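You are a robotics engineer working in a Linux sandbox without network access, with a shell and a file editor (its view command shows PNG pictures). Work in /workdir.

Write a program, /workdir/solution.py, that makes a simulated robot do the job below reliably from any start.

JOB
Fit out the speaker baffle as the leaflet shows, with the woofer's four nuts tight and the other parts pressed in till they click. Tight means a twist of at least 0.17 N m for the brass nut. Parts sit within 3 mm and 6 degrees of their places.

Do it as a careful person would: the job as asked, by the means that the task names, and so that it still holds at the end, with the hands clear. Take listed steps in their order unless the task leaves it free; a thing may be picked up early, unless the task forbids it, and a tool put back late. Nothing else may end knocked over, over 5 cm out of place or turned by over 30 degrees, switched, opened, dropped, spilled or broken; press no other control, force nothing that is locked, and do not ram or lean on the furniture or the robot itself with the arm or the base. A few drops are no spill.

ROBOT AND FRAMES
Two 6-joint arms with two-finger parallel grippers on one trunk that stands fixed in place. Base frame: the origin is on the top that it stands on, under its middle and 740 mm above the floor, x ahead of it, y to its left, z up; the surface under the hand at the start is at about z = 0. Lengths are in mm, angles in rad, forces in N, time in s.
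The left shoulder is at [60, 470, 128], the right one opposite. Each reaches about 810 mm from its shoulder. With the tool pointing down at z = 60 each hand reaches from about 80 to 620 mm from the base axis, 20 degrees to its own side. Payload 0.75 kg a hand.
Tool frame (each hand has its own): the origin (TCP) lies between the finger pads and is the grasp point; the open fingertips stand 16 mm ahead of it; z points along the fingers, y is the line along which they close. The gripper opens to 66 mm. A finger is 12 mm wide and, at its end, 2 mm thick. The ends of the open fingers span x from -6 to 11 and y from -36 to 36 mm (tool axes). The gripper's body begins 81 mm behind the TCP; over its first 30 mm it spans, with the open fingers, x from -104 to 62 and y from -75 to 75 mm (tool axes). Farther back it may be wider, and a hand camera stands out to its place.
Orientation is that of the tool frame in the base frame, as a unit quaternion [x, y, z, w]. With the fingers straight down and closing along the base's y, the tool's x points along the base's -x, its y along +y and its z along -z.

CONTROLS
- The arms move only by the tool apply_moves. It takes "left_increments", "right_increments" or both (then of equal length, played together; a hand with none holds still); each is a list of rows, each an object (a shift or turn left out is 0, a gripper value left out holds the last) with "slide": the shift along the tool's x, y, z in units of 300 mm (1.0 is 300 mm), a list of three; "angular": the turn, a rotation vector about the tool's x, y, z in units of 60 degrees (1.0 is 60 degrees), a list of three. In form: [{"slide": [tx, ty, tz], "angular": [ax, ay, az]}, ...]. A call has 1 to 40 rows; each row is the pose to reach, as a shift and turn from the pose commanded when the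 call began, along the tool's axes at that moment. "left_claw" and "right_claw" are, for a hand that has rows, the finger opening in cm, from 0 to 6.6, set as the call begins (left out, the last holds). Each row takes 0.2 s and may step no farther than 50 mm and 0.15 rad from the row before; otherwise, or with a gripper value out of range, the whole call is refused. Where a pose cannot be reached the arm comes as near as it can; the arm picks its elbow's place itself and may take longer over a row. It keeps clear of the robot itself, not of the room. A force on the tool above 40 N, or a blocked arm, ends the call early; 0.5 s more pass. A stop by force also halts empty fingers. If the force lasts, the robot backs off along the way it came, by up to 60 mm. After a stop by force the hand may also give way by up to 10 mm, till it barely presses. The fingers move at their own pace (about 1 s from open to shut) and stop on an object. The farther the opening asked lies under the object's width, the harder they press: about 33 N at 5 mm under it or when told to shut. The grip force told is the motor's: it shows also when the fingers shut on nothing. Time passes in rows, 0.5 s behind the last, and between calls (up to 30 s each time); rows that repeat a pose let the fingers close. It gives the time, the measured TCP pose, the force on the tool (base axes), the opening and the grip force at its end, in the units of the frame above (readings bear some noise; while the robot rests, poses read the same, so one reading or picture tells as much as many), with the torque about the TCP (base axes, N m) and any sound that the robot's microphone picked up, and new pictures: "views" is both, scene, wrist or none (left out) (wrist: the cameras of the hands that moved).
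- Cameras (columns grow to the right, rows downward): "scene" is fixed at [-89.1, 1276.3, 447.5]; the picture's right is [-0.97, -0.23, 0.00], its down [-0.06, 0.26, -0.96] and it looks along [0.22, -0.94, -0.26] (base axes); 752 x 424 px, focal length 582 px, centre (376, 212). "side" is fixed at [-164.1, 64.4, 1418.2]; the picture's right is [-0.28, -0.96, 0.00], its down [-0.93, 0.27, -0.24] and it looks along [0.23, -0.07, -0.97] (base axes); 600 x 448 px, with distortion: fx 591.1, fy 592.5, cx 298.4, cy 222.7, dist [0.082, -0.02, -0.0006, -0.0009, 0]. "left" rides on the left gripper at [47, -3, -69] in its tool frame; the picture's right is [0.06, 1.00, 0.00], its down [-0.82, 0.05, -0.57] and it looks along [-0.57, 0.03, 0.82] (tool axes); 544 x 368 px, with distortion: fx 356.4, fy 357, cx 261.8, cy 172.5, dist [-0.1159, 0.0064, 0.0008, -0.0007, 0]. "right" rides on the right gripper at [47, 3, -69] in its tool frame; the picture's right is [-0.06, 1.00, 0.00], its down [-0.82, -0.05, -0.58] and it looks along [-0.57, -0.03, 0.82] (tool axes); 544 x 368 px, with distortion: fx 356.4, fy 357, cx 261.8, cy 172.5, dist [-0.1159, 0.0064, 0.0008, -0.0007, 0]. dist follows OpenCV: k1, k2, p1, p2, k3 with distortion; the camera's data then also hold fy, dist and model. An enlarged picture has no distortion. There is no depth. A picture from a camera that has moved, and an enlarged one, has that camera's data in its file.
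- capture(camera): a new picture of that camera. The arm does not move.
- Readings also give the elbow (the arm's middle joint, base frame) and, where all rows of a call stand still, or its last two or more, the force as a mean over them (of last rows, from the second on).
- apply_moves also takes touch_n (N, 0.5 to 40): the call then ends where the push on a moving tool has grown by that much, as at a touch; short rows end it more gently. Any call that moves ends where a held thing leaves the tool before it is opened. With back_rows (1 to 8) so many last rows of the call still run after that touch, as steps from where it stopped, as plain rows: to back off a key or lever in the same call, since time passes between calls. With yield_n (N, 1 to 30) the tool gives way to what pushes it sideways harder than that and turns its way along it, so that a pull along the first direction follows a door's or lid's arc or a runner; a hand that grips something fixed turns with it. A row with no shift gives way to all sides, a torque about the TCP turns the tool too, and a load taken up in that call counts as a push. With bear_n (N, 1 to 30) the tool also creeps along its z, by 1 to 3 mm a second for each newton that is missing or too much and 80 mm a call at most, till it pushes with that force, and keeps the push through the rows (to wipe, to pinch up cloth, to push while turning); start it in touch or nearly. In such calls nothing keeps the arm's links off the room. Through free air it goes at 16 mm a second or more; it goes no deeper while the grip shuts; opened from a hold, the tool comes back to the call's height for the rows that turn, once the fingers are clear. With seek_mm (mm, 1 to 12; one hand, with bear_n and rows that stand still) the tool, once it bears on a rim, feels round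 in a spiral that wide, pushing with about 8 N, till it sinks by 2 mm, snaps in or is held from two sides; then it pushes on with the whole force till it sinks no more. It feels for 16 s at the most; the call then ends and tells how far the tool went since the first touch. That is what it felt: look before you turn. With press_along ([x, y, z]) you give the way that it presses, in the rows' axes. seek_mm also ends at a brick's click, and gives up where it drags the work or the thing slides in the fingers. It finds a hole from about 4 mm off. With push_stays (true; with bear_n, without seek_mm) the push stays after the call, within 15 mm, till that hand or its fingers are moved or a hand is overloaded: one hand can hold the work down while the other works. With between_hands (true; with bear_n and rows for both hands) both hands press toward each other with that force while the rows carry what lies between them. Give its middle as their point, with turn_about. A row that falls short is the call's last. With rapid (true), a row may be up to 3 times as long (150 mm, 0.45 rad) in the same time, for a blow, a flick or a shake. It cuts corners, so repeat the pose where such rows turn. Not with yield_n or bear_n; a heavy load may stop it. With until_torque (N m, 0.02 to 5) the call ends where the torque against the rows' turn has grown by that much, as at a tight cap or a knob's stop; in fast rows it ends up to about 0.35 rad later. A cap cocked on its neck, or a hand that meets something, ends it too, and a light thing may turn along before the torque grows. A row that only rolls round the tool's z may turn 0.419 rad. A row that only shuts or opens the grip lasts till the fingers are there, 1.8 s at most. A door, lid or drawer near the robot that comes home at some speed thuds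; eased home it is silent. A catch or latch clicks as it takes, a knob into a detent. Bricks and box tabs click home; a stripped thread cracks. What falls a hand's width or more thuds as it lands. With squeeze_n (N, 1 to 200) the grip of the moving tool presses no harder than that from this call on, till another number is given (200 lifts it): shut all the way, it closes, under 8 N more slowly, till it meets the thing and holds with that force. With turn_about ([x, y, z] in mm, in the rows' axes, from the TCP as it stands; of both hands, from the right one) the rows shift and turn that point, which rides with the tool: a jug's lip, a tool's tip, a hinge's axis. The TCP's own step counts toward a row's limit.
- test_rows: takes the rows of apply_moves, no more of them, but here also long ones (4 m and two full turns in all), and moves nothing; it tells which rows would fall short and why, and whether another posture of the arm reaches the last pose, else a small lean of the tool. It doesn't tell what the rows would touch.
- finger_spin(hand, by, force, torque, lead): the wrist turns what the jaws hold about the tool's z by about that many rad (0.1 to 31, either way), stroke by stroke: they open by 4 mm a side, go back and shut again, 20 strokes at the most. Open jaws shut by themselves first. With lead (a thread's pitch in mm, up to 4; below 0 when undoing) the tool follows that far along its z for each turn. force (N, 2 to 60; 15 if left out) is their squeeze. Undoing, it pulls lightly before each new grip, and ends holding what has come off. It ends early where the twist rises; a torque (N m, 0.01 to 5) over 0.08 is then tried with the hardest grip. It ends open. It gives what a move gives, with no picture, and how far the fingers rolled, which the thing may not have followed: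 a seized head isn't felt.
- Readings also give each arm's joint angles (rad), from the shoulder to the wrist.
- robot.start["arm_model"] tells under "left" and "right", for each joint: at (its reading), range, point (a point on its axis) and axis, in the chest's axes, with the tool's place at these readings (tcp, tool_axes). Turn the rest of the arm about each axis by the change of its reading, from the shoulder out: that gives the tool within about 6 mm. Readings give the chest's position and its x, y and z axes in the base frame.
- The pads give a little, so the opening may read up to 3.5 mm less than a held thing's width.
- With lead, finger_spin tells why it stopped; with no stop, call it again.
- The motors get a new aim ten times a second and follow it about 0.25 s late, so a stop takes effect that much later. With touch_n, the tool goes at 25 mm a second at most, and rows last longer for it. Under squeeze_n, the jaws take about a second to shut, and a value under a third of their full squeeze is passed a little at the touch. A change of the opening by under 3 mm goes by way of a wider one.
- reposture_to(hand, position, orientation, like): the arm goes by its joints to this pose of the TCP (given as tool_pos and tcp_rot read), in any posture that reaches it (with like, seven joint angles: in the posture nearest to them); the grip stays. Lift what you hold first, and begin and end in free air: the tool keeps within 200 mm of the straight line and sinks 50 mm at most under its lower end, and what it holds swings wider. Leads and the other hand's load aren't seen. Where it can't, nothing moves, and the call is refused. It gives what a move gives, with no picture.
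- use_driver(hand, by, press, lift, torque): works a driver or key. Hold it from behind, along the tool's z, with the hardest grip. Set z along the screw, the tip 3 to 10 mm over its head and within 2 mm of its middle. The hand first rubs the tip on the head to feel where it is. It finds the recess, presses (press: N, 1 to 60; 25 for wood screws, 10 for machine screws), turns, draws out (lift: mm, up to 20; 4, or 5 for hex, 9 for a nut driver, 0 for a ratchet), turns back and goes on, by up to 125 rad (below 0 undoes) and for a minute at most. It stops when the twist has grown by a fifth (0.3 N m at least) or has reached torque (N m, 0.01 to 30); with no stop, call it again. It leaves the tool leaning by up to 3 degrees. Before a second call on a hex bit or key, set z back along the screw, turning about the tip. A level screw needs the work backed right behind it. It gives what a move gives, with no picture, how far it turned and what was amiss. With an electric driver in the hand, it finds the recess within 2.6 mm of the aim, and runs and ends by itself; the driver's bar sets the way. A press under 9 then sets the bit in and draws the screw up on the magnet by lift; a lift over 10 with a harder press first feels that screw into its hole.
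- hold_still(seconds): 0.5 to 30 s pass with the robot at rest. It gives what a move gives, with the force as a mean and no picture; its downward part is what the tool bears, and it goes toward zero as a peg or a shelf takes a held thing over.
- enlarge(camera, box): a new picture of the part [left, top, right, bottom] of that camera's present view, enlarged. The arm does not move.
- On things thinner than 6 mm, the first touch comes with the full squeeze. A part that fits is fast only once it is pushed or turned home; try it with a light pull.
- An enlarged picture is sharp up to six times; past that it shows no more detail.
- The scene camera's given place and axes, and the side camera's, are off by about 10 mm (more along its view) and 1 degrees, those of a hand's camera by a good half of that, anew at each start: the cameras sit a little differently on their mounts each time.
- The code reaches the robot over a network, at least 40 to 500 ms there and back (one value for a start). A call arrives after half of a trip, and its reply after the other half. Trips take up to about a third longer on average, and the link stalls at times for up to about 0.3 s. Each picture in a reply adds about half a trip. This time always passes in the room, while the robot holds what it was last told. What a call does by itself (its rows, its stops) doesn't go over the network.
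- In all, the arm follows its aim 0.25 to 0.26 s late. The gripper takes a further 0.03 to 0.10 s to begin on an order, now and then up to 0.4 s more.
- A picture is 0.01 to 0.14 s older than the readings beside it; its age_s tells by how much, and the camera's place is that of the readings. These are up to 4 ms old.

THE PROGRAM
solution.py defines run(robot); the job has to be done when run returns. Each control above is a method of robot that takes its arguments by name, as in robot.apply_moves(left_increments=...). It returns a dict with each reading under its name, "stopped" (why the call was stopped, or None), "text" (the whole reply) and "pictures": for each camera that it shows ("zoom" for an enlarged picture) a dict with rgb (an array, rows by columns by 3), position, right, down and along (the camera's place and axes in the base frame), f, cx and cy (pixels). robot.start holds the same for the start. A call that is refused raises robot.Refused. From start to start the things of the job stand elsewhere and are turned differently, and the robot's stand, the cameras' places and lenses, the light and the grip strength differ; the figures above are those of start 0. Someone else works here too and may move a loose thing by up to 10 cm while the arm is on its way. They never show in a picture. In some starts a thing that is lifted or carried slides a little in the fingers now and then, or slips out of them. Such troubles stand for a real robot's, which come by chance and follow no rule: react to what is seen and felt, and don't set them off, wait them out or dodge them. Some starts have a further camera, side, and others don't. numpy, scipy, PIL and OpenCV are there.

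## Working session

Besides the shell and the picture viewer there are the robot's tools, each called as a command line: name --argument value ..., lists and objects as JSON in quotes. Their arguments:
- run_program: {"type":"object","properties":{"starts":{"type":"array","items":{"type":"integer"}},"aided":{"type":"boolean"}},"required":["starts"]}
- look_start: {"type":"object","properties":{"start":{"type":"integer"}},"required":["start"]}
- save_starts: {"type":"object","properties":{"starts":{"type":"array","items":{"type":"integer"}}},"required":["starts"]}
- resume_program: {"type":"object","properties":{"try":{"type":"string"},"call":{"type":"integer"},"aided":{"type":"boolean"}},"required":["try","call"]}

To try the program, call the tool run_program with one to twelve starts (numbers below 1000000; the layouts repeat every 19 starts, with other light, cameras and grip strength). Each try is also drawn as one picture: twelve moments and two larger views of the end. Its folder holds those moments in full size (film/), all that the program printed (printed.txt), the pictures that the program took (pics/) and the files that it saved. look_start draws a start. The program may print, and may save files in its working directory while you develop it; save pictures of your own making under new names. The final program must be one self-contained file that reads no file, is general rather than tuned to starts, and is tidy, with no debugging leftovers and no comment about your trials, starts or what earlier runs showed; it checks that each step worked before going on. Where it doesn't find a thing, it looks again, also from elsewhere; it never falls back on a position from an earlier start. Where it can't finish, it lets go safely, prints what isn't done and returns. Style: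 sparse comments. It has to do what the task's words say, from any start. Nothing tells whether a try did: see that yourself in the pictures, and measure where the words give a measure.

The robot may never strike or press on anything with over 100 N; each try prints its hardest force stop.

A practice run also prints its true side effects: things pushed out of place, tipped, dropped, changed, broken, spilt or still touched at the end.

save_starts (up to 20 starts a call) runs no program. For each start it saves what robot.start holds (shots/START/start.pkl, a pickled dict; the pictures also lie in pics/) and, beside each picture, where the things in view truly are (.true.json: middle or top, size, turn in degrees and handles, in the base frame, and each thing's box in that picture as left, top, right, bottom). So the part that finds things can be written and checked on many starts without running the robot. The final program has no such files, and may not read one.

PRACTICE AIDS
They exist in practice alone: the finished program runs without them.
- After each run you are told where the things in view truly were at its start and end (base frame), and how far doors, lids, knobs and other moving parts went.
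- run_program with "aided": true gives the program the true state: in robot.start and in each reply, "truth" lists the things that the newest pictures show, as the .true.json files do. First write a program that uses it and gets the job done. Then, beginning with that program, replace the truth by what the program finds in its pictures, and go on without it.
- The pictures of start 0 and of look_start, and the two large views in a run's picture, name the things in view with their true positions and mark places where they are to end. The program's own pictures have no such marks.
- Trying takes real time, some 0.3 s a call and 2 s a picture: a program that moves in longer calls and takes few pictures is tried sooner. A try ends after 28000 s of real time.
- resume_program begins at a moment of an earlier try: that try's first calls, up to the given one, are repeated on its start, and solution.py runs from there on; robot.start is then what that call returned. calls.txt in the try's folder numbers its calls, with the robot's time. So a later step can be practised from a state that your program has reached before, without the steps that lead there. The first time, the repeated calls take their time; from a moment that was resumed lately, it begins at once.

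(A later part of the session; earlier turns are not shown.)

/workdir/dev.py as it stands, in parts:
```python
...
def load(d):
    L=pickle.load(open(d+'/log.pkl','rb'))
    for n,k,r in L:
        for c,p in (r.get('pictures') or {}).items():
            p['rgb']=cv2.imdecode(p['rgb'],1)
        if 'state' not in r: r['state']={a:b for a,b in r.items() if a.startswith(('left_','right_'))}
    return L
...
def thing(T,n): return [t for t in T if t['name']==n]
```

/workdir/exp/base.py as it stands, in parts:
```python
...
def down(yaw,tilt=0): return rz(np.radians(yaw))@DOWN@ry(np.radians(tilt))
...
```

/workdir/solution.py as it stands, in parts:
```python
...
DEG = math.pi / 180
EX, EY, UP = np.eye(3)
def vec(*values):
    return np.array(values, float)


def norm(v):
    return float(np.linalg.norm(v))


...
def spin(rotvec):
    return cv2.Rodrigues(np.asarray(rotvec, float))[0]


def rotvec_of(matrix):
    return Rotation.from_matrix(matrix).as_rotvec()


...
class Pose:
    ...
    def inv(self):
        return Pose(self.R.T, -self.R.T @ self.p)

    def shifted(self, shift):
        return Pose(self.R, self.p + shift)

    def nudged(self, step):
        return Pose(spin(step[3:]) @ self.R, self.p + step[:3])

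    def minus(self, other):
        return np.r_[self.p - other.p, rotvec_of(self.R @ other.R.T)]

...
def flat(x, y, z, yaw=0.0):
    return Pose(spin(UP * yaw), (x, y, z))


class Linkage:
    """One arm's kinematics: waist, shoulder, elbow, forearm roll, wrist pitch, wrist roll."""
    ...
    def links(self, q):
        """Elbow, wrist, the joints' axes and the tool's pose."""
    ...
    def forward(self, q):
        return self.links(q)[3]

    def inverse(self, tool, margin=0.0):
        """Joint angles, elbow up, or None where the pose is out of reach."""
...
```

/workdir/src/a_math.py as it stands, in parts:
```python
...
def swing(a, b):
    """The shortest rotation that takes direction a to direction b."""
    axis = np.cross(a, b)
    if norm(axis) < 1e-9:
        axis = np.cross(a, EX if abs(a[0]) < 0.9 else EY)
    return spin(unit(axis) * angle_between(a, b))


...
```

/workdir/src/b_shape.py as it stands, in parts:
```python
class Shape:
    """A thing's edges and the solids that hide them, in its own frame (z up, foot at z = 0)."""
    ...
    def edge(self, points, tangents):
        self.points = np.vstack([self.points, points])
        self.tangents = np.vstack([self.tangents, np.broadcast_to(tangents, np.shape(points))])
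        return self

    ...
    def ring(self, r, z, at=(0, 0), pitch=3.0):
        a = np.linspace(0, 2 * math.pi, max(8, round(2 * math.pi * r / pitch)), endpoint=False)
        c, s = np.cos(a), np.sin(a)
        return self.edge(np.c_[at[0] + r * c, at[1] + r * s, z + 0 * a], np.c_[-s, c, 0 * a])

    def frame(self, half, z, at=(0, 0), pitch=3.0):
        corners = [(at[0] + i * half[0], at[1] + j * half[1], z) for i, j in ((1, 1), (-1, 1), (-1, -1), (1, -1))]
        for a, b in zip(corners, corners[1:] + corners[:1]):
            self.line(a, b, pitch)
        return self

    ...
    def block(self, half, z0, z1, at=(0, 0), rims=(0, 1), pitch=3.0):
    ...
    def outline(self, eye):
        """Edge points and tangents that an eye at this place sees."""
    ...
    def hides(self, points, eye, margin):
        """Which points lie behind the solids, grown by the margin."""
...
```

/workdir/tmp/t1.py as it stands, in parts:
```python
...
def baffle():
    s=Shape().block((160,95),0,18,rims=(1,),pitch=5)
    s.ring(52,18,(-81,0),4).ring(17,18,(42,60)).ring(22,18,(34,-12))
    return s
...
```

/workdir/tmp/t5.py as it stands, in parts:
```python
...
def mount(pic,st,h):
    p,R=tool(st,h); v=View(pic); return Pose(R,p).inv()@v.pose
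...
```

```bash
cd /workdir; cat >> src/b_shape.py <<'E'

    def distance(self, points):
        """Each point's distance from the solids, negative inside."""
        gaps = [np.c_[np.hypot(points[:, 0] - x, points[:, 1] - y) - r, np.maximum(z0 - points[:, 2], points[:, 2] - z1)]
                for x, y, r, z0, z1 in self.rods]
        gaps += [np.maximum(box[:3] - points, points - box[3:]) for box in self.blocks]
        return np.min([np.linalg.norm(np.maximum(g, 0), axis=1) + np.minimum(g.max(1), 0) for g in gaps], axis=0)
E
cat > src/d_view.py <<'E'


class View:
    """A picture with its lens, its camera's pose and the pixels that the fingers cover."""

    def __init__(self, picture, pose):
        self.rgb, self.pose = picture['rgb'], pose
        self.tone = np.sqrt(self.rgb.astype(np.float32) + 4) * 16
        self.f = vec(picture['f'], picture.get('fy', picture['f']))
        self.centre = vec(picture['cx'], picture['cy']) - 0.5
        self.dist = np.array(picture.get('dist', np.zeros(5)), float)
        self.size = vec(*self.rgb.shape[1::-1])
        self.blind = np.zeros(self.rgb.shape[:2], np.uint8)

    def lens(self, local):
        xy = local[..., :2] / np.maximum(local[..., 2:], 1.0)
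        x, y = xy[..., 0], xy[..., 1]
        r2 = np.minimum(x * x + y * y, 2.0)
        k1, k2, p1, p2, _ = self.dist
        gain = 1 + k1 * r2 + k2 * r2 * r2
        bent = [x * gain + 2 * p1 * x * y + p2 * (r2 + 2 * x * x), y * gain + 2 * p2 * x * y + p1 * (r2 + 2 * y * y)]
        return np.stack(bent, -1) * self.f + self.centre

    def pixels(self, points):
        return self.lens((points - self.pose.p) @ self.pose.R)

    def rays(self, pixels):
        xy = (np.reshape(pixels, (-1, 1, 2)) - self.centre) / self.f
        xy = cv2.undistortPoints(xy, np.eye(3), self.dist)[:, 0]
        return np.c_[xy, np.ones(len(xy))] @ self.pose.R.T

    def ground(self, pixels, z):
        rays = self.rays(pixels)
        return self.pose.p + rays * ((z - self.pose.p[2]) / np.minimum(rays[:, 2:], -0.05))

    def grain(self, point):
        """Millimetres a pixel at that point."""
        return (point - self.pose.p) @ self.pose.axis / self.f[0]

    def cover(self, points):
        hull = cv2.convexHull(np.clip(self.pixels(points), -2e4, 2e4).round().astype(np.int32))
        cv2.fillConvexPoly(self.blind, hull, 1)

    def sees(self, pixels, margin=2):
        inside = ((pixels > margin) & (pixels < self.size - 1 - margin)).all(-1)
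        i = np.where(inside[..., None], pixels, 0).round().astype(int)
        return inside & (self.blind[i[..., 1], i[..., 0]] == 0)

    def sample(self, image, pixels):
        pixels = pixels.astype(np.float32)
        return cv2.remap(image, pixels[..., 0], pixels[..., 1], cv2.INTER_LINEAR, borderMode=cv2.BORDER_REPLICATE)

    def edges(self, pieces, pose, others=()):
        """The visible edge points of rigidly joined pieces, their pixels and their directions there."""
        placed = [(shape, pose @ place) for shape, place in pieces]
        all_points, all_tangents = [], []
        for shape, place in placed:
            points, tangents = shape.outline(place.inv() @ self.pose.p)
            points, tangents = place @ points, tangents @ place.R.T
            seen = self.sees(self.pixels(points))
            for other, at in placed + list(others):
                if other is not shape or at is not place:
                    back = at.inv()
                    seen &= ~other.hides(back @ points, back @ self.pose.p, 0.7)
            all_points.append(points[seen])
            all_tangents.append(tangents[seen])
        points = np.vstack(all_points)
        pixels = self.pixels(points)
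        along = self.pixels(points + 0.01 * np.vstack(all_tangents)) - pixels
        return points, pixels, along / (np.linalg.norm(along, axis=1, keepdims=True) + 1e-12)

    def steps(self, pixels, along, span):
        """Offsets and strengths of the picture's edges across each model edge."""
        across = along[:, ::-1] * (1, -1)
        offsets = np.arange(-span - 2, span + 3)
        line = pixels[:, None] + offsets[:, None] * across[:, None]
        tone = sum(self.sample(self.tone, line + k * along[:, None]) for k in (-1.5, 0, 1.5)) / 3
        step = np.linalg.norm(tone[:, 2:] - tone[:, :-2], axis=2) / 3.46
        a, b, c = step[:, :-2], step[:, 1:-1], step[:, 2:]
        peak = (b >= a) & (b > c) & self.sees(line[:, 2:-2], 1)
        where = offsets[2:-2] + 0.5 * (a - c) / np.minimum(a - 2 * b + c, -1e-6) * peak
        return across, where, peak * b ** 2 / (b ** 2 + 36)

    def fit(self, pieces, pose, spans, trust, others=(), prior=None):
        """Pulls a model's edges onto the picture's; trust is the information matrix of the prior pose."""
        prior = prior or pose
        for span in spans:
            points, pixels, along = self.edges(pieces, pose, others)
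            if len(points) < 8:
                return Fit(pose, 0.0, 0, np.zeros((6, 6)))
            across, where, power = self.steps(pixels, along, span)
            pull = np.stack([((self.pixels(points + 0.01 * e) - pixels) * across).sum(1) / 0.01 for e in np.eye(3)], 1)
            J = np.hstack([pull, np.cross(points - pose.p, pull)])
            step, off = np.zeros(6), pose.minus(prior)
            for sigma in np.geomspace(span / 2, max(span / 6, 0.6), 5):
                miss = where - (J @ step)[:, None]
                near = power * np.exp(-0.5 * (miss / sigma) ** 2)
                total = near.sum(1)
                weight = total / (total + 0.2) / (sigma ** 2 + 1)
                info = J.T @ (J * weight[:, None])
                error = (near * miss).sum(1) / (total + 1e-9)
                step += np.linalg.solve(info + trust, J.T @ (weight * error) - trust @ (off + step))
            pose = pose.nudged(step)
        hits = (power * np.exp(-0.5 * ((where - (J @ step)[:, None]) / (span / 3)) ** 2)).max(1)
        return Fit(pose, hits.mean(), len(points), info)

    def ridges(self, shrink):
        """How well the picture's edges agree with each of eight directions."""
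        tone = cv2.resize(self.tone, None, fx=1 / shrink, fy=1 / shrink, interpolation=cv2.INTER_AREA)
        clear = cv2.resize(self.blind, tone.shape[1::-1], interpolation=cv2.INTER_NEAREST) == 0
        gx, gy = cv2.Sobel(tone, -1, 1, 0) / 8, cv2.Sobel(tone, -1, 0, 1) / 8
        scale = clear / ((gx * gx + gy * gy).sum(2) + 40)
        a, b = (gx * gx - gy * gy).sum(2) * scale, 2 * (gx * gy).sum(2) * scale
        return np.array([cv2.GaussianBlur(a * math.cos(k * math.pi / 4) + b * math.sin(k * math.pi / 4), (0, 0), 0.8)
                         for k in range(8)], np.float32)

    def slide(self, shape, poses, reach, cell=1.0):
        """Shifts each pose across the picture, by up to reach, to where its edges fit best; the best first."""
        shrink = max(1.0, cell / self.grain(poses[0].p))
        w = round(reach / self.grain(poses[0].p) / shrink)
        maps = np.pad(self.ridges(shrink), ((0, 0), (2 * w, 2 * w), (2 * w, 2 * w)))
        windows = np.lib.stride_tricks.sliding_window_view(maps, (2 * w + 1, 2 * w + 1), (1, 2))
        found = []
        for pose in poses:
            points, tangents = shape.outline(pose.inv() @ self.pose.p)
            pixels = self.pixels(pose @ points)
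            along = self.pixels(pose @ (points + 0.01 * tangents)) - pixels
            k = np.round(np.arctan2(along[:, 0], -along[:, 1]) / (math.pi / 8)).astype(int) % 8
            i = np.round((pixels + 0.5) / shrink - 0.5).astype(int) + w
            ok = ((i >= 0) & (i < windows.shape[2:0:-1])).all(1)
            score = windows[k[ok], i[ok, 1], i[ok, 0]].sum(0)
            y, x = np.unravel_index(score.argmax(), score.shape)
            middle = self.pixels(pose.p)
            before, after = self.ground([middle, middle + (vec(x, y) - w) * shrink], pose.p[2])
            found.append((score.max() - 0.15 * ok.sum(), pose.shifted(after - before)))
        return [pose for _, pose in sorted(found, key=lambda f: -f[0])]


Fit = namedtuple('Fit', 'pose share count info')


def trust_of(shift, turn):
    """An information matrix from the spreads of shift (mm) and turn (degrees)."""
    return np.diag(1 / np.r_[np.broadcast_to(shift, 3), np.broadcast_to(turn, 3) * DEG] ** 2)
E
cat > src/e_kinds.py <<'E'


BOARD, PANEL, STUD, PLATE = 9.0, 18.0, 22.0, 11.0
CORNERS = list(itertools.product((-53, 53), repeat=2))


class Kind:
    """A part: width is what the fingers span at the height pinch, bite how far their tips pass it."""

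    def __init__(self, name, shape, height, width, pinch, bite, period=None):
        self.name, self.shape, self.height, self.period = name, shape, height, period
        self.width, self.pinch, self.bite = width, pinch, bite
        self.radius = np.hypot(*shape.points[:, :2].T).max()


def lathe(*rods):
    shape = Shape()
    for rod in rods:
        shape.rod(*rod, pitch=1.5)
    return shape


def baffle_shape():
    shape = Shape().block((160, 95), 0, PANEL)
    for r, at in ((52, (-82, 0)), (17.2, (42, 60)), (21.7, (34, -12))):
        shape.ring(r, PANEL, at, 2)
    for x, y in CORNERS:
        shape.rod(2.5, PANEL, PANEL + STUD, (x - 82, y), rims=())
    return shape


def woofer_shape():
    shape = Shape().block((62, 62), 0, 3, pitch=2).ring(52, 3, pitch=2)
    for at in CORNERS:
        shape.ring(3, 3, at, 1.5)
    shape.rod(27.3, 36, 53, pitch=2).rod(24.8, 53, 58, rims=(1,), pitch=2)
    shape.rods += [(0, 0, 46, 3, 10), (0, 0, 38, 10, 20), (0, 0, 29, 20, 35)]
    return shape


def crossover_shape():
    shape = Shape().block((27, 87), 0, PLATE, pitch=2)
    shape.rod(4.9, PLATE, 26, (0, 63.5), (1,), 1.5).rod(3.4, PLATE, 22, (0, 17.9), (1,), 1.5)
    for y, r in ((-19, 11.1), (-48, 8.2)):
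        shape.rod(r + 3, PLATE, 18.1, (0, y), (1,), 2).ring(r, 18.1, (0, y), 2)
    return shape.block((23, 8.9), PLATE, 15.8, (0, -75.1), (1,), 2).frame((20.1, 6.2), 15.8, (0, -75.1), 2)


def coil_shape(r, height, bore):
    shape = lathe((r, 0, 2), (r - 1.2, 2, height - 2), (r, height - 2, height))
    return shape.ring(bore, height, pitch=1).ring(bore, 0, pitch=1)


def capacitor_shape(r, height):
    return lathe((r, 0, 9.2), (r, 9.2, height - 0.8)).ring(r - 2.1, height, pitch=1.5)


BAFFLE = Kind('baffle', baffle_shape(), PANEL + STUD, 190, 9, 0, 2 * math.pi)
WOOFER = Kind('woofer', woofer_shape(), 58, 54.6, 46, 8, math.pi / 2)
NUT = Kind('brass nut', lathe((7.6, 0, 5.6), (10.8, 6.7, 17)).ring(3, 17, pitch=1).ring(3.9, 0, pitch=1), 17, 21.6, 12, 6)
PORT = Kind('port tube', lathe((17, 0, 13.7), (20, 13.7, 16.7), (17, 16.7, 66)).ring(14.5, 66, pitch=1.5)
            .ring(14.5, 0, pitch=1.5), 66, 34, 50, 12)
TWEETER = Kind('tweeter', lathe((21.5, 0, 9.9), (26, 9.9, 12.8), (18.3, 12.8, 27.8), (16.9, 27.8, 31)), 31, 36.6, 22, 6)
CROSSOVER = Kind('crossover board', crossover_shape(), 26, 54, 7, 4, 2 * math.pi)
LARGE_COIL = Kind('large coil', coil_shape(21, 22, 5.1), 22, 42, 13, 8)
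SMALL_COIL = Kind('small coil', coil_shape(15, 18, 3.65), 18, 30, 11, 7)
RESISTOR = Kind('resistor', Shape().block((20, 6), 0, 15, pitch=1.5), 15, 12, 11, 4, math.pi)
SMALL_CAPACITOR = Kind('small capacitor', capacitor_shape(8, 26), 26, 16, 19, 8)
LARGE_CAPACITOR = Kind('large capacitor', capacitor_shape(11, 34), 34, 22, 24, 10)

# A part's place on the baffle, and how far above it the part meets its hole, post or stud.
Slot = namedtuple('Slot', 'kind place travel')
LEAFLET = [
    Slot(WOOFER, flat(-82, 0, PANEL), STUD),
    *[Slot(NUT, flat(x - 82, y, PANEL + 3), STUD - 3) for x, y in CORNERS],
    Slot(PORT, flat(42, 60, PANEL - 13.7), 13.7),
    Slot(TWEETER, flat(34, -12, PANEL - 9.9), 9.9),
    Slot(CROSSOVER, flat(120, 0, PANEL), 9),
    Slot(LARGE_COIL, flat(120, 63.5, PANEL + PLATE), 15),
    Slot(SMALL_COIL, flat(120, 17.9, PANEL + PLATE), 11),
    Slot(RESISTOR, flat(120, -75.1, PANEL + PLATE), 4.8),
    Slot(SMALL_CAPACITOR, flat(120, -48, PANEL + PLATE), 7.1),
    Slot(LARGE_CAPACITOR, flat(120, -19, PANEL + PLATE), 7.1),
]


class Thing:
    def __init__(self, kind, pose):
        self.kind, self.pose = kind, pose

    @property
    def middle(self):
        return self.pose @ (UP * self.kind.height / 2)
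E
cat > src/f_arm.py <<'E'


TIP, OPEN = 15.7, 66.0
DOWN = np.diag([-1.0, 1.0, -1.0])


class Setback(Exception):
    """A step went wrong and is to be tried anew."""


def aim(yaw, lean=0.0):
    """A tool orientation: a lean above zero lifts the camera's side."""
    return spin(UP * yaw) @ DOWN @ spin(EY * lean)


def finger_points(opening, side, depths, margin=0.0):
    return np.array([(x, side * y, TIP + margin - d) for d in depths
                     for x in (-1 - 0.37 * d - margin, 3, 8.8 + 0.2 * d + margin)
                     for y in (opening / 2 - margin, opening / 2 + 1.9 + 0.44 * d + margin)])


def finger_shape(opening):
    shape = Shape()
    for side in (-1, 1):
        y = opening / 2 - 0.1
        near, far, outer = vec(8.8, y, TIP), vec(-1, y, TIP), vec(8.8, y + 1.9, TIP)
        for a, b in ((near, far), (far, far + vec(-13, 3.5, -35)), (outer, outer + vec(4.4, 9.7, -22))):
            shape.line((a + (b - a) * 0.1) * (1, side, 1), (a + (b - a) * 0.9) * (1, side, 1), 1.2)
    return shape


class Arm:
    """Moves one arm by its true, calibrated tool pose."""

    SLACK = vec(3.2, 14, 8, 2.2, 4.5, 3.2) * 1e-3
    # Errors: base shift (3), joint offsets (6), sag of elbow and wrist, camera shift (3) and turn (3).
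    TYPICAL = np.r_[np.zeros(9), 0.2 * DEG, 0.6 * DEG, np.zeros(6)]
    SPREAD = np.r_[6, 6, 6, vec(1.2, 0.6, 0.7, 1.5, 1.5, 2.5, 0.15, 0.5) * DEG, 5, 5, 6, np.full(3, 0.4 * DEG)]

    def __init__(self, robot, side):
        self.robot, self.side = robot, side
        self.linkage = Linkage(robot.start['arm_model'][side], vec(*robot.start['chest position']))
        self.errors, self.prior, self.trust = self.TYPICAL.copy(), self.TYPICAL.copy(), np.diag(self.SPREAD ** -2)
        self.lag, self.load, self.held, self.claw = np.zeros(6), None, None, OPEN
        self.read(robot.start)
        self.lens = picture = robot.start['pictures'][side]
        axes = Rotation.from_matrix(np.column_stack([picture['right'], picture['down'], picture['along']]))
        self.mount = self.linkage.forward(self.q).inv() @ Pose(axes.as_matrix(), picture['position'])

    def read(self, reply):
        self.q = np.array(reply[self.side + '_joint angles'])[Linkage.JOINTS] * self.linkage.signs
        finer = self.linkage.inverse(Pose(self.linkage.forward(self.q).R, reply[self.side + '_tool_pos']))
        if finer is not None and np.abs(finer - self.q).max() < 0.01:
            self.q = finer
        self.force = np.array(reply[self.side + '_contact_force'])
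        self.opening = reply[self.side + '_grip_width']

    def bend(self, q, errors):
        elbow, wrist, axes, tool = self.linkage.links(q)
        hand = (wrist + tool.p) / 2
        moments = [np.cross(0.4 * (wrist - elbow) + hand - elbow, -UP), np.cross(hand - wrist, -UP)]
        torques = 9.81e-3 * vec(0, 0, moments[0] @ axes[2], moments[1] @ axes[3], moments[1] @ axes[4], 0)
        return errors[3:9] + torques * errors[[9, 9, 9, 10, 10, 10]]

    def tool_at(self, q, errors=None):
        errors = self.errors if errors is None else errors
        return self.linkage.forward(q + self.bend(q, errors)).shifted(errors[:3])

    def camera_at(self, q, errors=None):
        errors = self.errors if errors is None else errors
        return self.tool_at(q, errors) @ self.mount.nudged(errors[11:])

    @property
    def tool(self):
        return self.tool_at(self.q)

    @property
    def eye(self):
        return self.mount.nudged(self.errors[11:])

    def solve(self, tool, margin=0.0):
        q = self.linkage.inverse(tool.shifted(-self.errors[:3]), margin)
        return None if q is None else q - self.bend(q, self.errors)

    def reaches(self, tool):
        q = self.linkage.inverse(tool.shifted(-self.errors[:3]), 0.1)
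        return q is not None and q[4] > 0.25 and q[2] - self.linkage.crank > 0.25 and abs(q[3]) < 1.5

    def call(self, control, **args):
        reply = getattr(self.robot, control)(**args)
        self.read(reply)
        return reply

    def rows(self, rows, claw=None, **args):
        args[self.side + '_increments'] = [{'slide': (row.p / 300).tolist(), 'angular': (rotvec_of(row.R) / (60 * DEG)).tolist()}
                                           for row in rows]
        if claw is not None:
            self.claw = min(claw, OPEN)
            args[self.side + '_claw'] = self.claw / 10
        return self.call('apply_moves', **args)

    def play(self, path, rest=0, **args):
        """Runs through joint readings, leading each joint by its dead band."""
        start, q, lag = self.q, self.q, self.lag
        back, rows = self.linkage.forward(q + lag).inv(), []
        for goal in path:
            moves = np.abs(goal - q) > 0.0008
            lag, q = np.where(moves, np.sign(goal - q) * self.SLACK, lag), np.where(moves, goal, q)
            rows.append(back @ self.linkage.forward(q + lag))
        reply = self.rows(rows + rows[-1:] * rest, **args)
        moved = self.q - start
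        self.lag = np.where(np.abs(moved) > 0.0025, np.where(np.abs(q - self.q) < 0.02, lag, 0),
                            np.clip(q + lag - self.q, -self.SLACK, self.SLACK))
        return reply

    def joints(self, tool):
        q = self.solve(tool)
        if q is None:
            raise Setback('the %s hand cannot reach there' % self.side)
        return q

    def route(self, start, goal, stride):
        """Joint readings along a straight line."""
        step = goal.minus(start)
        n = math.ceil(max(norm(step[:3]) / stride, norm(step[3:]) / 0.1, 1))
        return [self.joints(start.nudged(step * i / n)) for i in range(1, n + 1)]

    def follow(self, path, rest=1, **args):
        for i in range(0, len(path), 36):
            reply = self.play(path[i:i + 36], rest if i + 36 >= len(path) else 0, **args)
            if reply['stopped']:
                raise Setback('the %s hand was stopped: %s' % (self.side, reply['stopped']))

    def line(self, goal, stride=20, **args):
        self.follow(self.route(self.tool, goal, stride), **args)

    def settle(self, goal, within=1.2):
        for _ in range(4):
            miss = goal.minus(self.tool)
            if norm(miss[:3] * (1, 1, 0.5)) < within and norm(miss[3:]) < 0.012:
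                return
            self.line(goal, 8)

    def lowest(self, tool):
        points = finger_points(OPEN, 1, [0]), finger_points(OPEN, -1, [0]), BODY
        if self.load:
            points += (self.held @ self.load.kind.shape.points,)
        return (tool @ np.vstack(points))[:, 2].min()

    def travel(self, goal, level=100, **args):
        """Rises, crosses over everything on the bench and comes down."""
        def raised(tool):
            return tool.shifted(UP * max(0, level - self.lowest(tool)))

        start = self.tool
        if norm(goal.minus(start)[:2]) < 25 and norm(goal.minus(start)[3:]) < 0.2:
            return self.line(goal, **args)
        a, b = raised(start), raised(goal)
        path = self.route(start, a, 25) if a.p[2] > start.p[2] + 1 else []
        qa, qb = self.joints(a), self.joints(b)
        way = [self.tool_at(qa + (qb - qa) * s) for s in np.linspace(0, 1, 11)]
        n = math.ceil(10 * max(max(norm(v.p - u.p) / 36, norm(v.minus(u)[3:]) / 0.12) for u, v in zip(way, way[1:])))
        for s in np.arange(1, n + 1) / n:
            q = qa + (qb - qa) * s
            higher = self.solve(raised(self.tool_at(q)))
            path.append(q if higher is None else higher)
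        self.follow(path + (self.route(b, goal, 22) if b.p[2] > goal.p[2] + 1 else []), **args)

    def grip(self, opening):
        return self.rows([Pose()], opening)

    def view(self, picture):
        view = View(picture, self.camera_at(self.q))
        for side in (-1, 1):
            view.cover(self.tool @ finger_points(self.opening, side, np.arange(0, 65, 8), 0.8))
        return view

    def look(self, points=None):
        """A new picture, enlarged to the given points."""
        if points is not None:
            whole = View(self.lens, self.camera_at(self.q))
            pixels = np.clip(whole.pixels(points), 0, whole.size)
            size = whole.size * np.clip((np.ptp(pixels, axis=0) / whole.size).max(), 0.2, 1)
            if size[0] < 0.7 * whole.size[0]:
                corner = np.clip((pixels.min(0) + pixels.max(0) - size) / 2, 0, whole.size - size)
                reply = self.robot.enlarge(camera=self.side, box=np.r_[corner, corner + size].round().astype(int).tolist())
                return self.view(reply['pictures']['zoom'])
        return self.view(self.robot.capture(camera=self.side)['pictures'][self.side])

    def viewpoint(self, point, R, distance, rise=6 * DEG):
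        """The tool pose from which the camera sees the point a little above the fingers."""
        return Pose(R, point - R @ (self.eye @ (vec(0, -math.sin(rise), math.cos(rise)) * distance)))

    def find_fingers(self, pictures):
        """Tells from the open fingers' outline how the camera sits."""
        view = View(dict(self.lens, rgb=np.mean([p['rgb'] for p in pictures], axis=0)), self.mount)
        shape = finger_shape(OPEN)
        shade = cv2.GaussianBlur(np.log(view.rgb.max(2).astype(np.float32) + 8), (0, 0), 2)
        shifts = np.array(list(itertools.product(np.arange(-15, 16, 1.5), np.arange(-12, 13, 1.5), np.arange(-18, 19, 2))))
        pixels = view.pixels(shape.points)
        across = (view.pixels(shape.points + shape.tangents) - pixels)[:, ::-1] * (1, -1)
        middles = view.pixels(vec(3, 36, TIP - 10) * np.c_[np.ones(len(pixels)), np.sign(shape.points[:, 1]), np.ones(len(pixels))])
        across *= 4 * np.sign(((pixels - middles) * across).sum(1, keepdims=True)) / np.linalg.norm(across, axis=1, keepdims=True)
        pixels = view.pixels(shape.points + shifts[:, None])
        contrast = np.clip(view.sample(shade, pixels + across) - view.sample(shade, pixels - across), -1, 0.7).mean(1)
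        trust = trust_of(self.SPREAD[11:14], self.SPREAD[14:] / DEG)
        fit = view.fit([(shape, Pose())], Pose(p=shifts[contrast.argmax()]), (8, 5, 3, 3), trust, prior=Pose())
        lever = np.eye(6)
        lever[:3, 3:] = np.cross(self.mount.p, np.eye(3)).T
        self.prior[11:] = self.errors[11:] = (fit.pose.inv() @ self.mount).minus(self.mount)
        self.trust[11:, 11:] = trust + lever.T @ np.linalg.inv(np.linalg.inv(fit.info + trust) + np.linalg.inv(trust_of(0.4, 0.3))) @ lever


BODY = np.array([(x, y, z) for x in (-104, -70, -35, 0, 35, 62) for y in (-75, -35, 0, 35, 75) for z in (-81, -111)], float)

Sight = namedtuple('Sight', 'arm q seen weight')


def sight_of(arm, q, view, fit):
    """A measure of the baffle's pose relative to the camera, for the calibration."""
    spread = np.linalg.inv(fit.info + trust_of(50, 20)) * 2 + np.linalg.inv(trust_of(0.5, 0.1))
    return Sight(arm, q, view.pose.inv() @ fit.pose, np.linalg.cholesky(np.linalg.inv(spread)).T)


def calibrate(arms, sights, guess):
    """Finds the arms' errors from sights of the resting baffle, and its pose."""
    roots = [np.linalg.cholesky(arm.trust).T for arm in arms]

    def misfit(x):
        errors = dict(zip(arms, x[3:].reshape(len(arms), -1)))
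        place = flat(x[0], x[1], BOARD, x[2])
        return np.concatenate([root @ (errors[arm] - arm.prior) for arm, root in zip(arms, roots)]
                              + [s.weight @ (s.arm.camera_at(s.q, errors[s.arm]) @ s.seen).minus(place) for s in sights])

    x = np.concatenate([guess.p[:2], [guess.yaw]] + [arm.errors for arm in arms])
    scale = np.concatenate([[5, 5, 0.02]] + [Arm.SPREAD] * len(arms))
    for loss in ('linear', 'soft_l1'):
        x = optimize.least_squares(misfit, x, x_scale=scale, loss=loss, f_scale=2, max_nfev=12).x
    for arm, errors in zip(arms, x[3:].reshape(len(arms), -1)):
        arm.errors = errors
    return flat(x[0], x[1], BOARD, x[2])
E
cat > exp/dev_tail.py <<'E'

# ---------------- dev harness ----------------
import pickle, time as _time
np.set_printoptions(precision=1, suppress=True, linewidth=170)
_LOG = open('out.txt', 'w'); _REC = []; _TRUTH = {}
def log(*a): _LOG.write(' '.join(('%.2f' % x) if isinstance(x, float) else str(x) for x in a) + '\n'); _LOG.flush()
def dump(): pickle.dump(_REC, open('log.pkl', 'wb'))
class Spy:
    def __init__(s, robot): s._r = robot; s.start = robot.start; s.Refused = robot.Refused; s.truth = list(robot.start.get('truth') or []); s.rec('start', {}, robot.start)
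    def rec(s, n, k, r):
        q = dict(r)
        if r.get('pictures'):
            q['pictures'] = {c: dict(p, rgb=cv2.imencode('.png', p['rgb'])[1]) for c, p in r['pictures'].items()}
            s.truth = r.get('truth') or []
        _REC.append((n, {a: b for a, b in k.items()}, q))
    def __getattr__(s, n):
        def f(**k):
            r = getattr(s._r, n)(**k); s.rec(n, k, r); return r
        return f
def draw(view, items, name):
    im = view.rgb[:, :, ::-1].astype(np.uint8).copy(); m = view.blind > 0; im[m] = im[m] // 2 + np.uint8([50, 0, 50])
    for k, (pieces, pose, others) in enumerate(items):
        for x, y in view.edges(pieces, pose, others)[1]: cv2.circle(im, (int(x * 8), int(y * 8)), 7, [(0, 0, 255), (0, 255, 0), (255, 0, 255), (255, 255, 0)][k % 4], -1, cv2.LINE_AA, 3)
    cv2.imwrite('o_%03d_%s.jpg' % (len(_REC), name.replace(' ', '_')), im)
E
cat > build.sh <<'E'
#!/bin/bash
# build.sh [extra files]: solution.py = src/*.py + extras
cat src/*.py "$@" > solution.py && python3 -m py_compile solution.py && wc -l solution.py
E
chmod +x build.sh
```

```text
(no output)
```

```bash
cd /workdir; cat > exp/e5.py <<'E'

NAMES = {'speaker baffle': BAFFLE, **{s.kind.name: s.kind for s in LEAFLET}}
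def true_thing(t):
    k = NAMES[t['name']]; return Thing(k, flat(t['centre'][0], t['centre'][1], t['centre'][2] - k.height / 2, t['yaw'] * DEG))
def whole(kind): return [(kind.shape, Pose())]
def cloud(opening): return np.vstack([finger_points(opening, s, (0, 4, 9, 15, 22, 30, 40, 52, 65, 80)) for s in (-1, 1)] + [BODY])
def txt(r): return ' | '.join(l for l in r['text'].split('\n') if not l.startswith(('left_', 'right_', 'chest', 'time', 'truth')))[:500]
class Job:
    def __init__(s, robot):
        s.robot = robot; s.arms = [Arm(robot, h) for h in ('left', 'right')]
        T = robot.start['truth']; s.things = [true_thing(t) for t in T if t['name'] in NAMES and t['name'] != 'speaker baffle']
        s.baffle = true_thing([t for t in T if t['name'] == 'speaker baffle'][0]); s.back = s.baffle.pose.p[0] + 165; s.done = []; s.active = None
    def park(s, arm):
        arm.travel(Pose(aim(0), arm.linkage.shoulder * (1, 1, 0) + (240, 0, 250)))
    def use(s, arm):
        for a in s.arms:
            if a is not arm and s.active in (a, None): s.park(a)
        s.active = arm
    def room(s, arm, tool, opening, skip=None):
        pts = tool @ cloud(opening)
        gaps = [pts[:, 2].min() + 3, (s.back + 0.7 * pts[:, 2] - pts[:, 0]).min()]
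        for t in s.things + [s.baffle]:
            if t is not skip and norm(t.pose.p - tool.p) < t.kind.radius + 150: gaps.append(t.kind.shape.distance(t.pose.inv() @ pts).min())
        gaps.append(Shape().rod(65, 0, 170, arm.linkage.shoulder[:2]).distance(pts).min())
        return min(gaps)
    def calibrate(s):
        shots = []
        for arm in s.arms:
            s.use(arm); c = []
            for yaw, lean, d, dx in itertools.product(np.arange(0, 360, 30) * DEG, vec(-25, -5, 15, 35) * DEG, (250, 330), (-40, 0)):
                T = arm.viewpoint(s.baffle.pose @ vec(dx, 0, 18), aim(yaw, lean), d)
                if arm.reaches(T) and arm.lowest(T) > 105 and s.room(arm, T, 66) > 30 and abs(arm.solve(T)[5]) < 2.2: c.append((T, arm.solve(T)))
            pick = [min(c, key=lambda v: norm(v[1] - arm.q))]
            while len(pick) < 6: pick.append(max(c, key=lambda v: min(norm((v[1] - p[1]) * (2, 2, 2, 1, 1, .5)) for p in pick)))
            pics = []
            for T, q in sorted(pick, key=lambda v: v[1][5]):
                arm.travel(T, rest=2); pics.append((arm.q, s.robot.capture(camera=arm.side)['pictures'][arm.side]))
            arm.find_fingers([p for _, p in pics]); log(arm.side, 'fingers', arm.errors[11:14], arm.errors[14:] / DEG)
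            for q, p in pics:
                arm_q, arm.q = arm.q, q; v = arm.view(p); arm.q = arm_q
                P = v.slide(BAFFLE.shape, [s.baffle.pose.nudged(vec(0, 0, dz, 0, 0, a * DEG)) for a in range(-6, 7, 2) for dz in (-8, 0, 8, 16)], 50, 2.5)
                f = max((v.fit(whole(BAFFLE), p_, (12, 8, 5, 3, 3), trust_of(30, 4)) for p_ in P[:3]), key=lambda f: f.share)
                log(' sight', q, f.share, f.count); draw(v, [(whole(BAFFLE), f.pose, ())], 'cal%d' % len(shots))
                if f.share > 0.55: shots.append(sight_of(arm, q, v, f))
        t0 = s.baffle.pose; s.baffle.pose = calibrate(s.arms, shots, s.baffle.pose); log('baffle', s.baffle.pose.minus(t0) * (1, 1, 1, 57, 57, 57))
        for a in s.arms: log(a.side, a.errors[:3], a.errors[3:11] / DEG, a.errors[11:14], a.errors[14:] / DEG)
        for k in shots: log('  res', (k.arm.camera_at(k.q) @ k.seen).minus(s.baffle.pose) * (1, 1, 1, 57, 57, 57))
    def others(s, *skip): return [(t.kind.shape, t.pose) for t in s.things + [s.baffle] if t not in skip]
    def cost(s, arm, tool, opening, skip):
        if not (arm.reaches(tool) and arm.reaches(tool.shifted(-tool.axis * 60))): return 1e3
        q = arm.solve(tool); g = s.room(arm, tool, opening, skip)
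        return abs(q[5]) * .3 + q[1] + (1e3 if g < 0.5 else 4 / min(g, 8))
    def plan(s, thing, slot):
        k = thing.kind; best = []
        for arm in s.arms:
            for turn in ((0, 180) if k is RESISTOR else (90, 270) if k is CROSSOVER else range(0, 360, 15)):
                R = aim(turn * DEG); G = Pose(R, UP * k.pinch - R @ vec(GX, 0, TIP - k.bite)); op = min(66, k.width + 14)
                c = s.cost(arm, thing.pose @ G, op, thing)
                if c < 1e3: best.append((c, arm, G, op))
        out = []
        for c, arm, G, op in sorted(best, key=lambda b: b[0])[:10]:
            for a in np.arange(0, 2 * math.pi - .01, k.period or 15 * DEG):
                place = slot.place @ flat(0, 0, 0, a)
                out.append((c + s.cost(arm, s.baffle.pose @ place @ G, k.width + 8, thing), arm, G, op, place))
        return min(out, key=lambda b: b[0]) if out else (1e3,) * 5
    def box(s, thing, m=12): return thing.pose @ np.array(list(itertools.product((-thing.kind.radius - m, thing.kind.radius + m), (-thing.kind.radius - m, thing.kind.radius + m), (0, thing.kind.height))))
    def pick(s, arm, thing, G, op):
        k = thing.kind; s.use(arm); T = thing.pose @ G
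        V = arm.viewpoint(thing.middle, T.R, 150 + k.radius * 1.3, 12 * DEG)
        if not arm.reaches(V): V = T.shifted(-T.axis * 70)
        arm.travel(V, claw=op, rest=2); v = arm.look(s.box(thing))
        P = v.slide(k.shape, [thing.pose.nudged(vec(0, 0, 0, 0, 0, a * DEG)) for a in ((-3, 0, 3) if k.period else (0,))], 18)
        f = v.fit(whole(k), P[0], (12, 8, 5, 4), trust_of((10, 10, 1.5), (1, 1, 5 if k.period else .01)), s.others(thing))
        log(k.name, arm.side, 'seen', f.pose.minus(thing.pose) * (1, 1, 1, 57, 57, 57), f.share, f.count); draw(v, [(whole(k), f.pose, ())], 'see' + k.name)
        thing.pose = flat(*f.pose.p, f.pose.yaw); T = thing.pose @ G
        arm.line(T.shifted(-T.axis * (k.height - k.pinch + k.bite + 8))); arm.settle(T.shifted(-T.axis * (k.height - k.pinch + k.bite + 8)), 1.5)
        arm.line(T, 8); arm.settle(T, 1.5); log(' at grasp', T.minus(arm.tool)[:3], arm.force)
        r = arm.grip(0); log(' grip', arm.opening, r[arm.side + '_finger_force'], T.minus(arm.tool)[:3], txt(r))
        arm.load, arm.held = thing, arm.tool.inv() @ thing.pose; arm.held.p[1] = -(arm.held.R @ (UP * k.pinch))[1]
    def in_hand(s, arm, v):
        k = arm.load.kind; P = arm.tool @ arm.held
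        f = v.fit(whole(k), P, (14, 8, 5, 4), trust_of(2, (2, 2, 3 if k.period else .01)))
        H = arm.tool.inv() @ f.pose; log(' in hand', H.minus(arm.held) * (1, 1, 1, 57, 57, 57), H.p, f.share, f.count); arm.held = H; arm.load.pose = f.pose
    def pieces(s): return whole(BAFFLE) + [(t.kind.shape, p) for t, p in s.done]
    def insert(s, arm, slot, place):
        k = slot.kind; thing = arm.load
        def goal(h):
            P = (s.baffle.pose @ place).shifted(UP * h); T = P @ arm.held.inv()
            if k is NUT:
                R = swing(T.axis, -UP) @ T.R; T = Pose(R, P.p - R @ arm.held.p)
            return T
        arm.travel(goal(slot.travel + 45), rest=2)
        for h in (slot.travel + 8, slot.travel + 4):
            v = arm.look(); s.in_hand(arm, v); oth = [(k.shape, thing.pose)] + s.others(thing, s.baffle, *[t for t, _ in s.done])
            f = v.fit(s.pieces(), s.baffle.pose, (10, 6, 4, 3), trust_of((3, 3, 2), (.4, .4, 1)), oth)
            at = s.baffle.pose @ place.p; d = f.pose @ place.p - at
            log(' baffle', d, f.pose.minus(s.baffle.pose)[3:] / DEG, f.share, f.count); draw(v, [(s.pieces(), f.pose, oth), (whole(k), thing.pose, ())], 'hover' + k.name)
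            P = flat(0, 0, 0, f.pose.yaw); s.baffle.pose = P.shifted(at + d - P @ place.p)
            arm.line(goal(h), 12, rest=2); arm.settle(goal(h), 1.0); log(' settled', goal(h).minus(arm.tool)[:3], arm.force)
        def state(tag, r): log(' ', tag, 't', r['time'], 'off', (s.baffle.pose @ place).inv() @ (arm.tool @ arm.held).p, 'F', arm.force, 'M', np.array(r[arm.side + '_moment']) * 100, 'w', arm.opening, txt(r))
        r = arm.rows([Pose()] * 5, bear_n=10 if k is NUT else PUSH, seek_mm=5); state('seek', r)
        v = arm.look(); draw(v, [], 'in' + k.name)
        if k is NUT:
            for i in range(6):
                r = arm.call('finger_spin', hand=arm.side, by=31, force=15, torque=0.25, lead=1.0); state('spin', r)
                if 'twist' in r['text'] or r['stopped']: break
        arm.lag[:] = 0; arm.grip(min(66, k.width + 10)); arm.load = None
        arm.line(arm.tool.shifted(-arm.tool.axis * 60), rest=2); thing.pose = s.baffle.pose @ place; s.done.append((thing, place))
        v = arm.look(s.box(thing)); draw(v, [(whole(k), thing.pose, ())], 'done' + k.name)
        log(' truth', [(t['centre'], t['tilt'], t['yaw'], t['foot_top_z']) for t in s.robot.truth if t['name'] in (k.name, 'speaker baffle')])
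GX, PUSH = 1.5, 25
def run(robot):
    robot = Spy(robot); s = Job(robot)
    try:
        s.calibrate()
        for slot in LEAFLET:
            c = [(s.plan(t, slot), t) for t in s.things if t.kind is slot.kind and t not in [d[0] for d in s.done]]
            if not c: continue
            (cost, arm, G, op, place), thing = min(c, key=lambda v: v[0][0])
            if cost >= 1e3: log('no plan', slot.kind.name); continue
            s.pick(arm, thing, G, op); s.insert(arm, slot, place)
        s.park(s.active)
    except Exception:
        import traceback; log(traceback.format_exc())
    dump()
E
./build.sh exp/dev_tail.py exp/e5.py
```

```text
849 solution.py
```

run_program --starts '[4,6]' --aided true

```text
start 4: the program ran to its end; ended at 605 s after 164 calls; force stops 1, the hardest at 44 N; side effects: none; picture: runs/008_start4/film.png
truly, at the start (base frame, mm): speaker baffle middle [315.0, 180.0, 29.0], turned -90.0 degrees; woofer middle [375.0, 445.0, 38.0], turned -86.0 degrees; brass nut middle [274.0, 474.0, 18.0], turned -124.0 degrees; brass nut middle [167.0, 608.0, 9.0], turned 11.0 degrees; brass nut middle [215.0, 555.0, 18.0], turned -1.0 degrees; brass nut middle [327.0, 542.0, 18.0], turned 109.0 degrees; tweeter middle [413.0, -115.0, 25.0], turned -90.0 degrees; port tube middle [249.0, -180.0, 42.0], turned 77.0 degrees; crossover board middle [342.0, -40.0, 22.0], turned -90.0 degrees; large coil middle [244.0, -280.0, 11.0], turned 130.0 degrees; small coil middle [119.0, -162.0, 9.0], turned 118.0 degrees; large capacitor middle [338.0, -195.0, 26.0], turned 39.0 degrees; small capacitor middle [451.0, 60.0, 22.0], turned -50.0 degrees; resistor middle [70.0, -184.0, 8.0], turned -97.0 degrees; speaker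 board middle [330.0, 180.0, 5.0], turned -90.0 degrees; speaker leaflet middle [590.0, 196.0, 133.0], turned -90.0 degrees
truly, at the end (base frame, mm): speaker baffle middle [311.0, 185.0, 29.0], turned -89.0 degrees; woofer middle [309.0, 267.0, 62.0], turned -89.0 degrees; brass nut middle [230.0, 225.0, 42.0], turned 87.0 degrees; brass nut middle [361.0, 321.0, 49.0], turned -48.0 degrees; brass nut middle [231.0, 313.0, 42.0], turned 40.0 degrees; brass nut middle [363.0, 215.0, 48.0], turned 48.0 degrees; tweeter middle [413.0, -115.0, 25.0], turned -90.0 degrees; port tube middle [249.0, -180.0, 42.0], turned 77.0 degrees; crossover board middle [342.0, -40.0, 22.0], turned -90.0 degrees; large coil middle [244.0, -280.0, 11.0], turned 130.0 degrees; small coil middle [119.0, -162.0, 9.0], turned 118.0 degrees; large capacitor middle [338.0, -195.0, 26.0], turned 38.0 degrees; small capacitor middle [279.0, 61.0, 46.0], turned 16.0 degrees; resistor middle [244.0, 55.0, 41.0], turned -91.0 degrees; blue t-shirt middle [545.0, -314.0, 60.0]; red t-shirt middle [538.0, 668.0, 50.0]

start 6: the program ran to its end; ended at 535 s after 105 calls; force stops 0; side effects: none; picture: runs/008_start6/film.png
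truly, at the start (base frame, mm): speaker baffle middle [315.0, 80.0, 29.0], turned -90.0 degrees; woofer middle [375.0, 345.0, 38.0], turned -86.0 degrees; brass nut middle [452.0, 225.0, 18.0], turned -29.0 degrees; brass nut middle [143.0, 160.0, 9.0], turned -64.0 degrees; brass nut middle [215.0, 419.0, 18.0], turned -2.0 degrees; brass nut middle [102.0, 360.0, 9.0], turned 102.0 degrees; tweeter middle [337.0, -235.0, 25.0], turned 75.0 degrees; port tube middle [327.0, -324.0, 33.0], turned -137.0 degrees; crossover board middle [342.0, -140.0, 22.0], turned -90.0 degrees; large coil middle [255.0, -348.0, 11.0], turned 119.0 degrees; small coil middle [153.0, -271.0, 9.0], turned -26.0 degrees; large capacitor middle [448.0, -70.0, 26.0], turned -167.0 degrees; small capacitor middle [254.0, -283.0, 22.0], turned -31.0 degrees; resistor middle [124.0, -363.0, 8.0], turned -179.0 degrees; speaker board middle [330.0, 80.0, 5.0], turned -90.0 degrees; speaker leaflet middle [591.0, 114.0, 133.0], turned -89.0 degrees
truly, at the end (base frame, mm): speaker baffle middle [319.0, 73.0, 29.0], turned -91.0 degrees; woofer middle [320.0, 156.0, 62.0], turned -91.0 degrees; brass nut middle [267.0, 103.0, 49.0], turned 129.0 degrees; brass nut middle [367.0, 308.0, 20.0], turned 106.0 degrees; brass nut middle [268.0, 209.0, 46.0], turned 119.0 degrees; brass nut middle [102.0, 360.0, 9.0], turned 102.0 degrees; tweeter middle [337.0, -235.0, 25.0], turned 75.0 degrees; port tube middle [327.0, -324.0, 33.0], turned -137.0 degrees; crossover board middle [343.0, -140.0, 22.0], turned -90.0 degrees; large coil middle [255.0, -348.0, 11.0], turned 119.0 degrees; small coil middle [153.0, -271.0, 9.0], turned -26.0 degrees; large capacitor middle [449.0, -71.0, 26.0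], turned -167.0 degrees; small capacitor middle [254.0, -283.0, 22.0], turned -31.0 degrees; resistor middle [124.0, -363.0, 8.0], turned -179.0 degrees; speaker board middle [331.0, 80.0, 5.0], turned -90.0 degrees; speaker leaflet middle [591.0, 114.0, 133.0], turned -89.0 degrees
```

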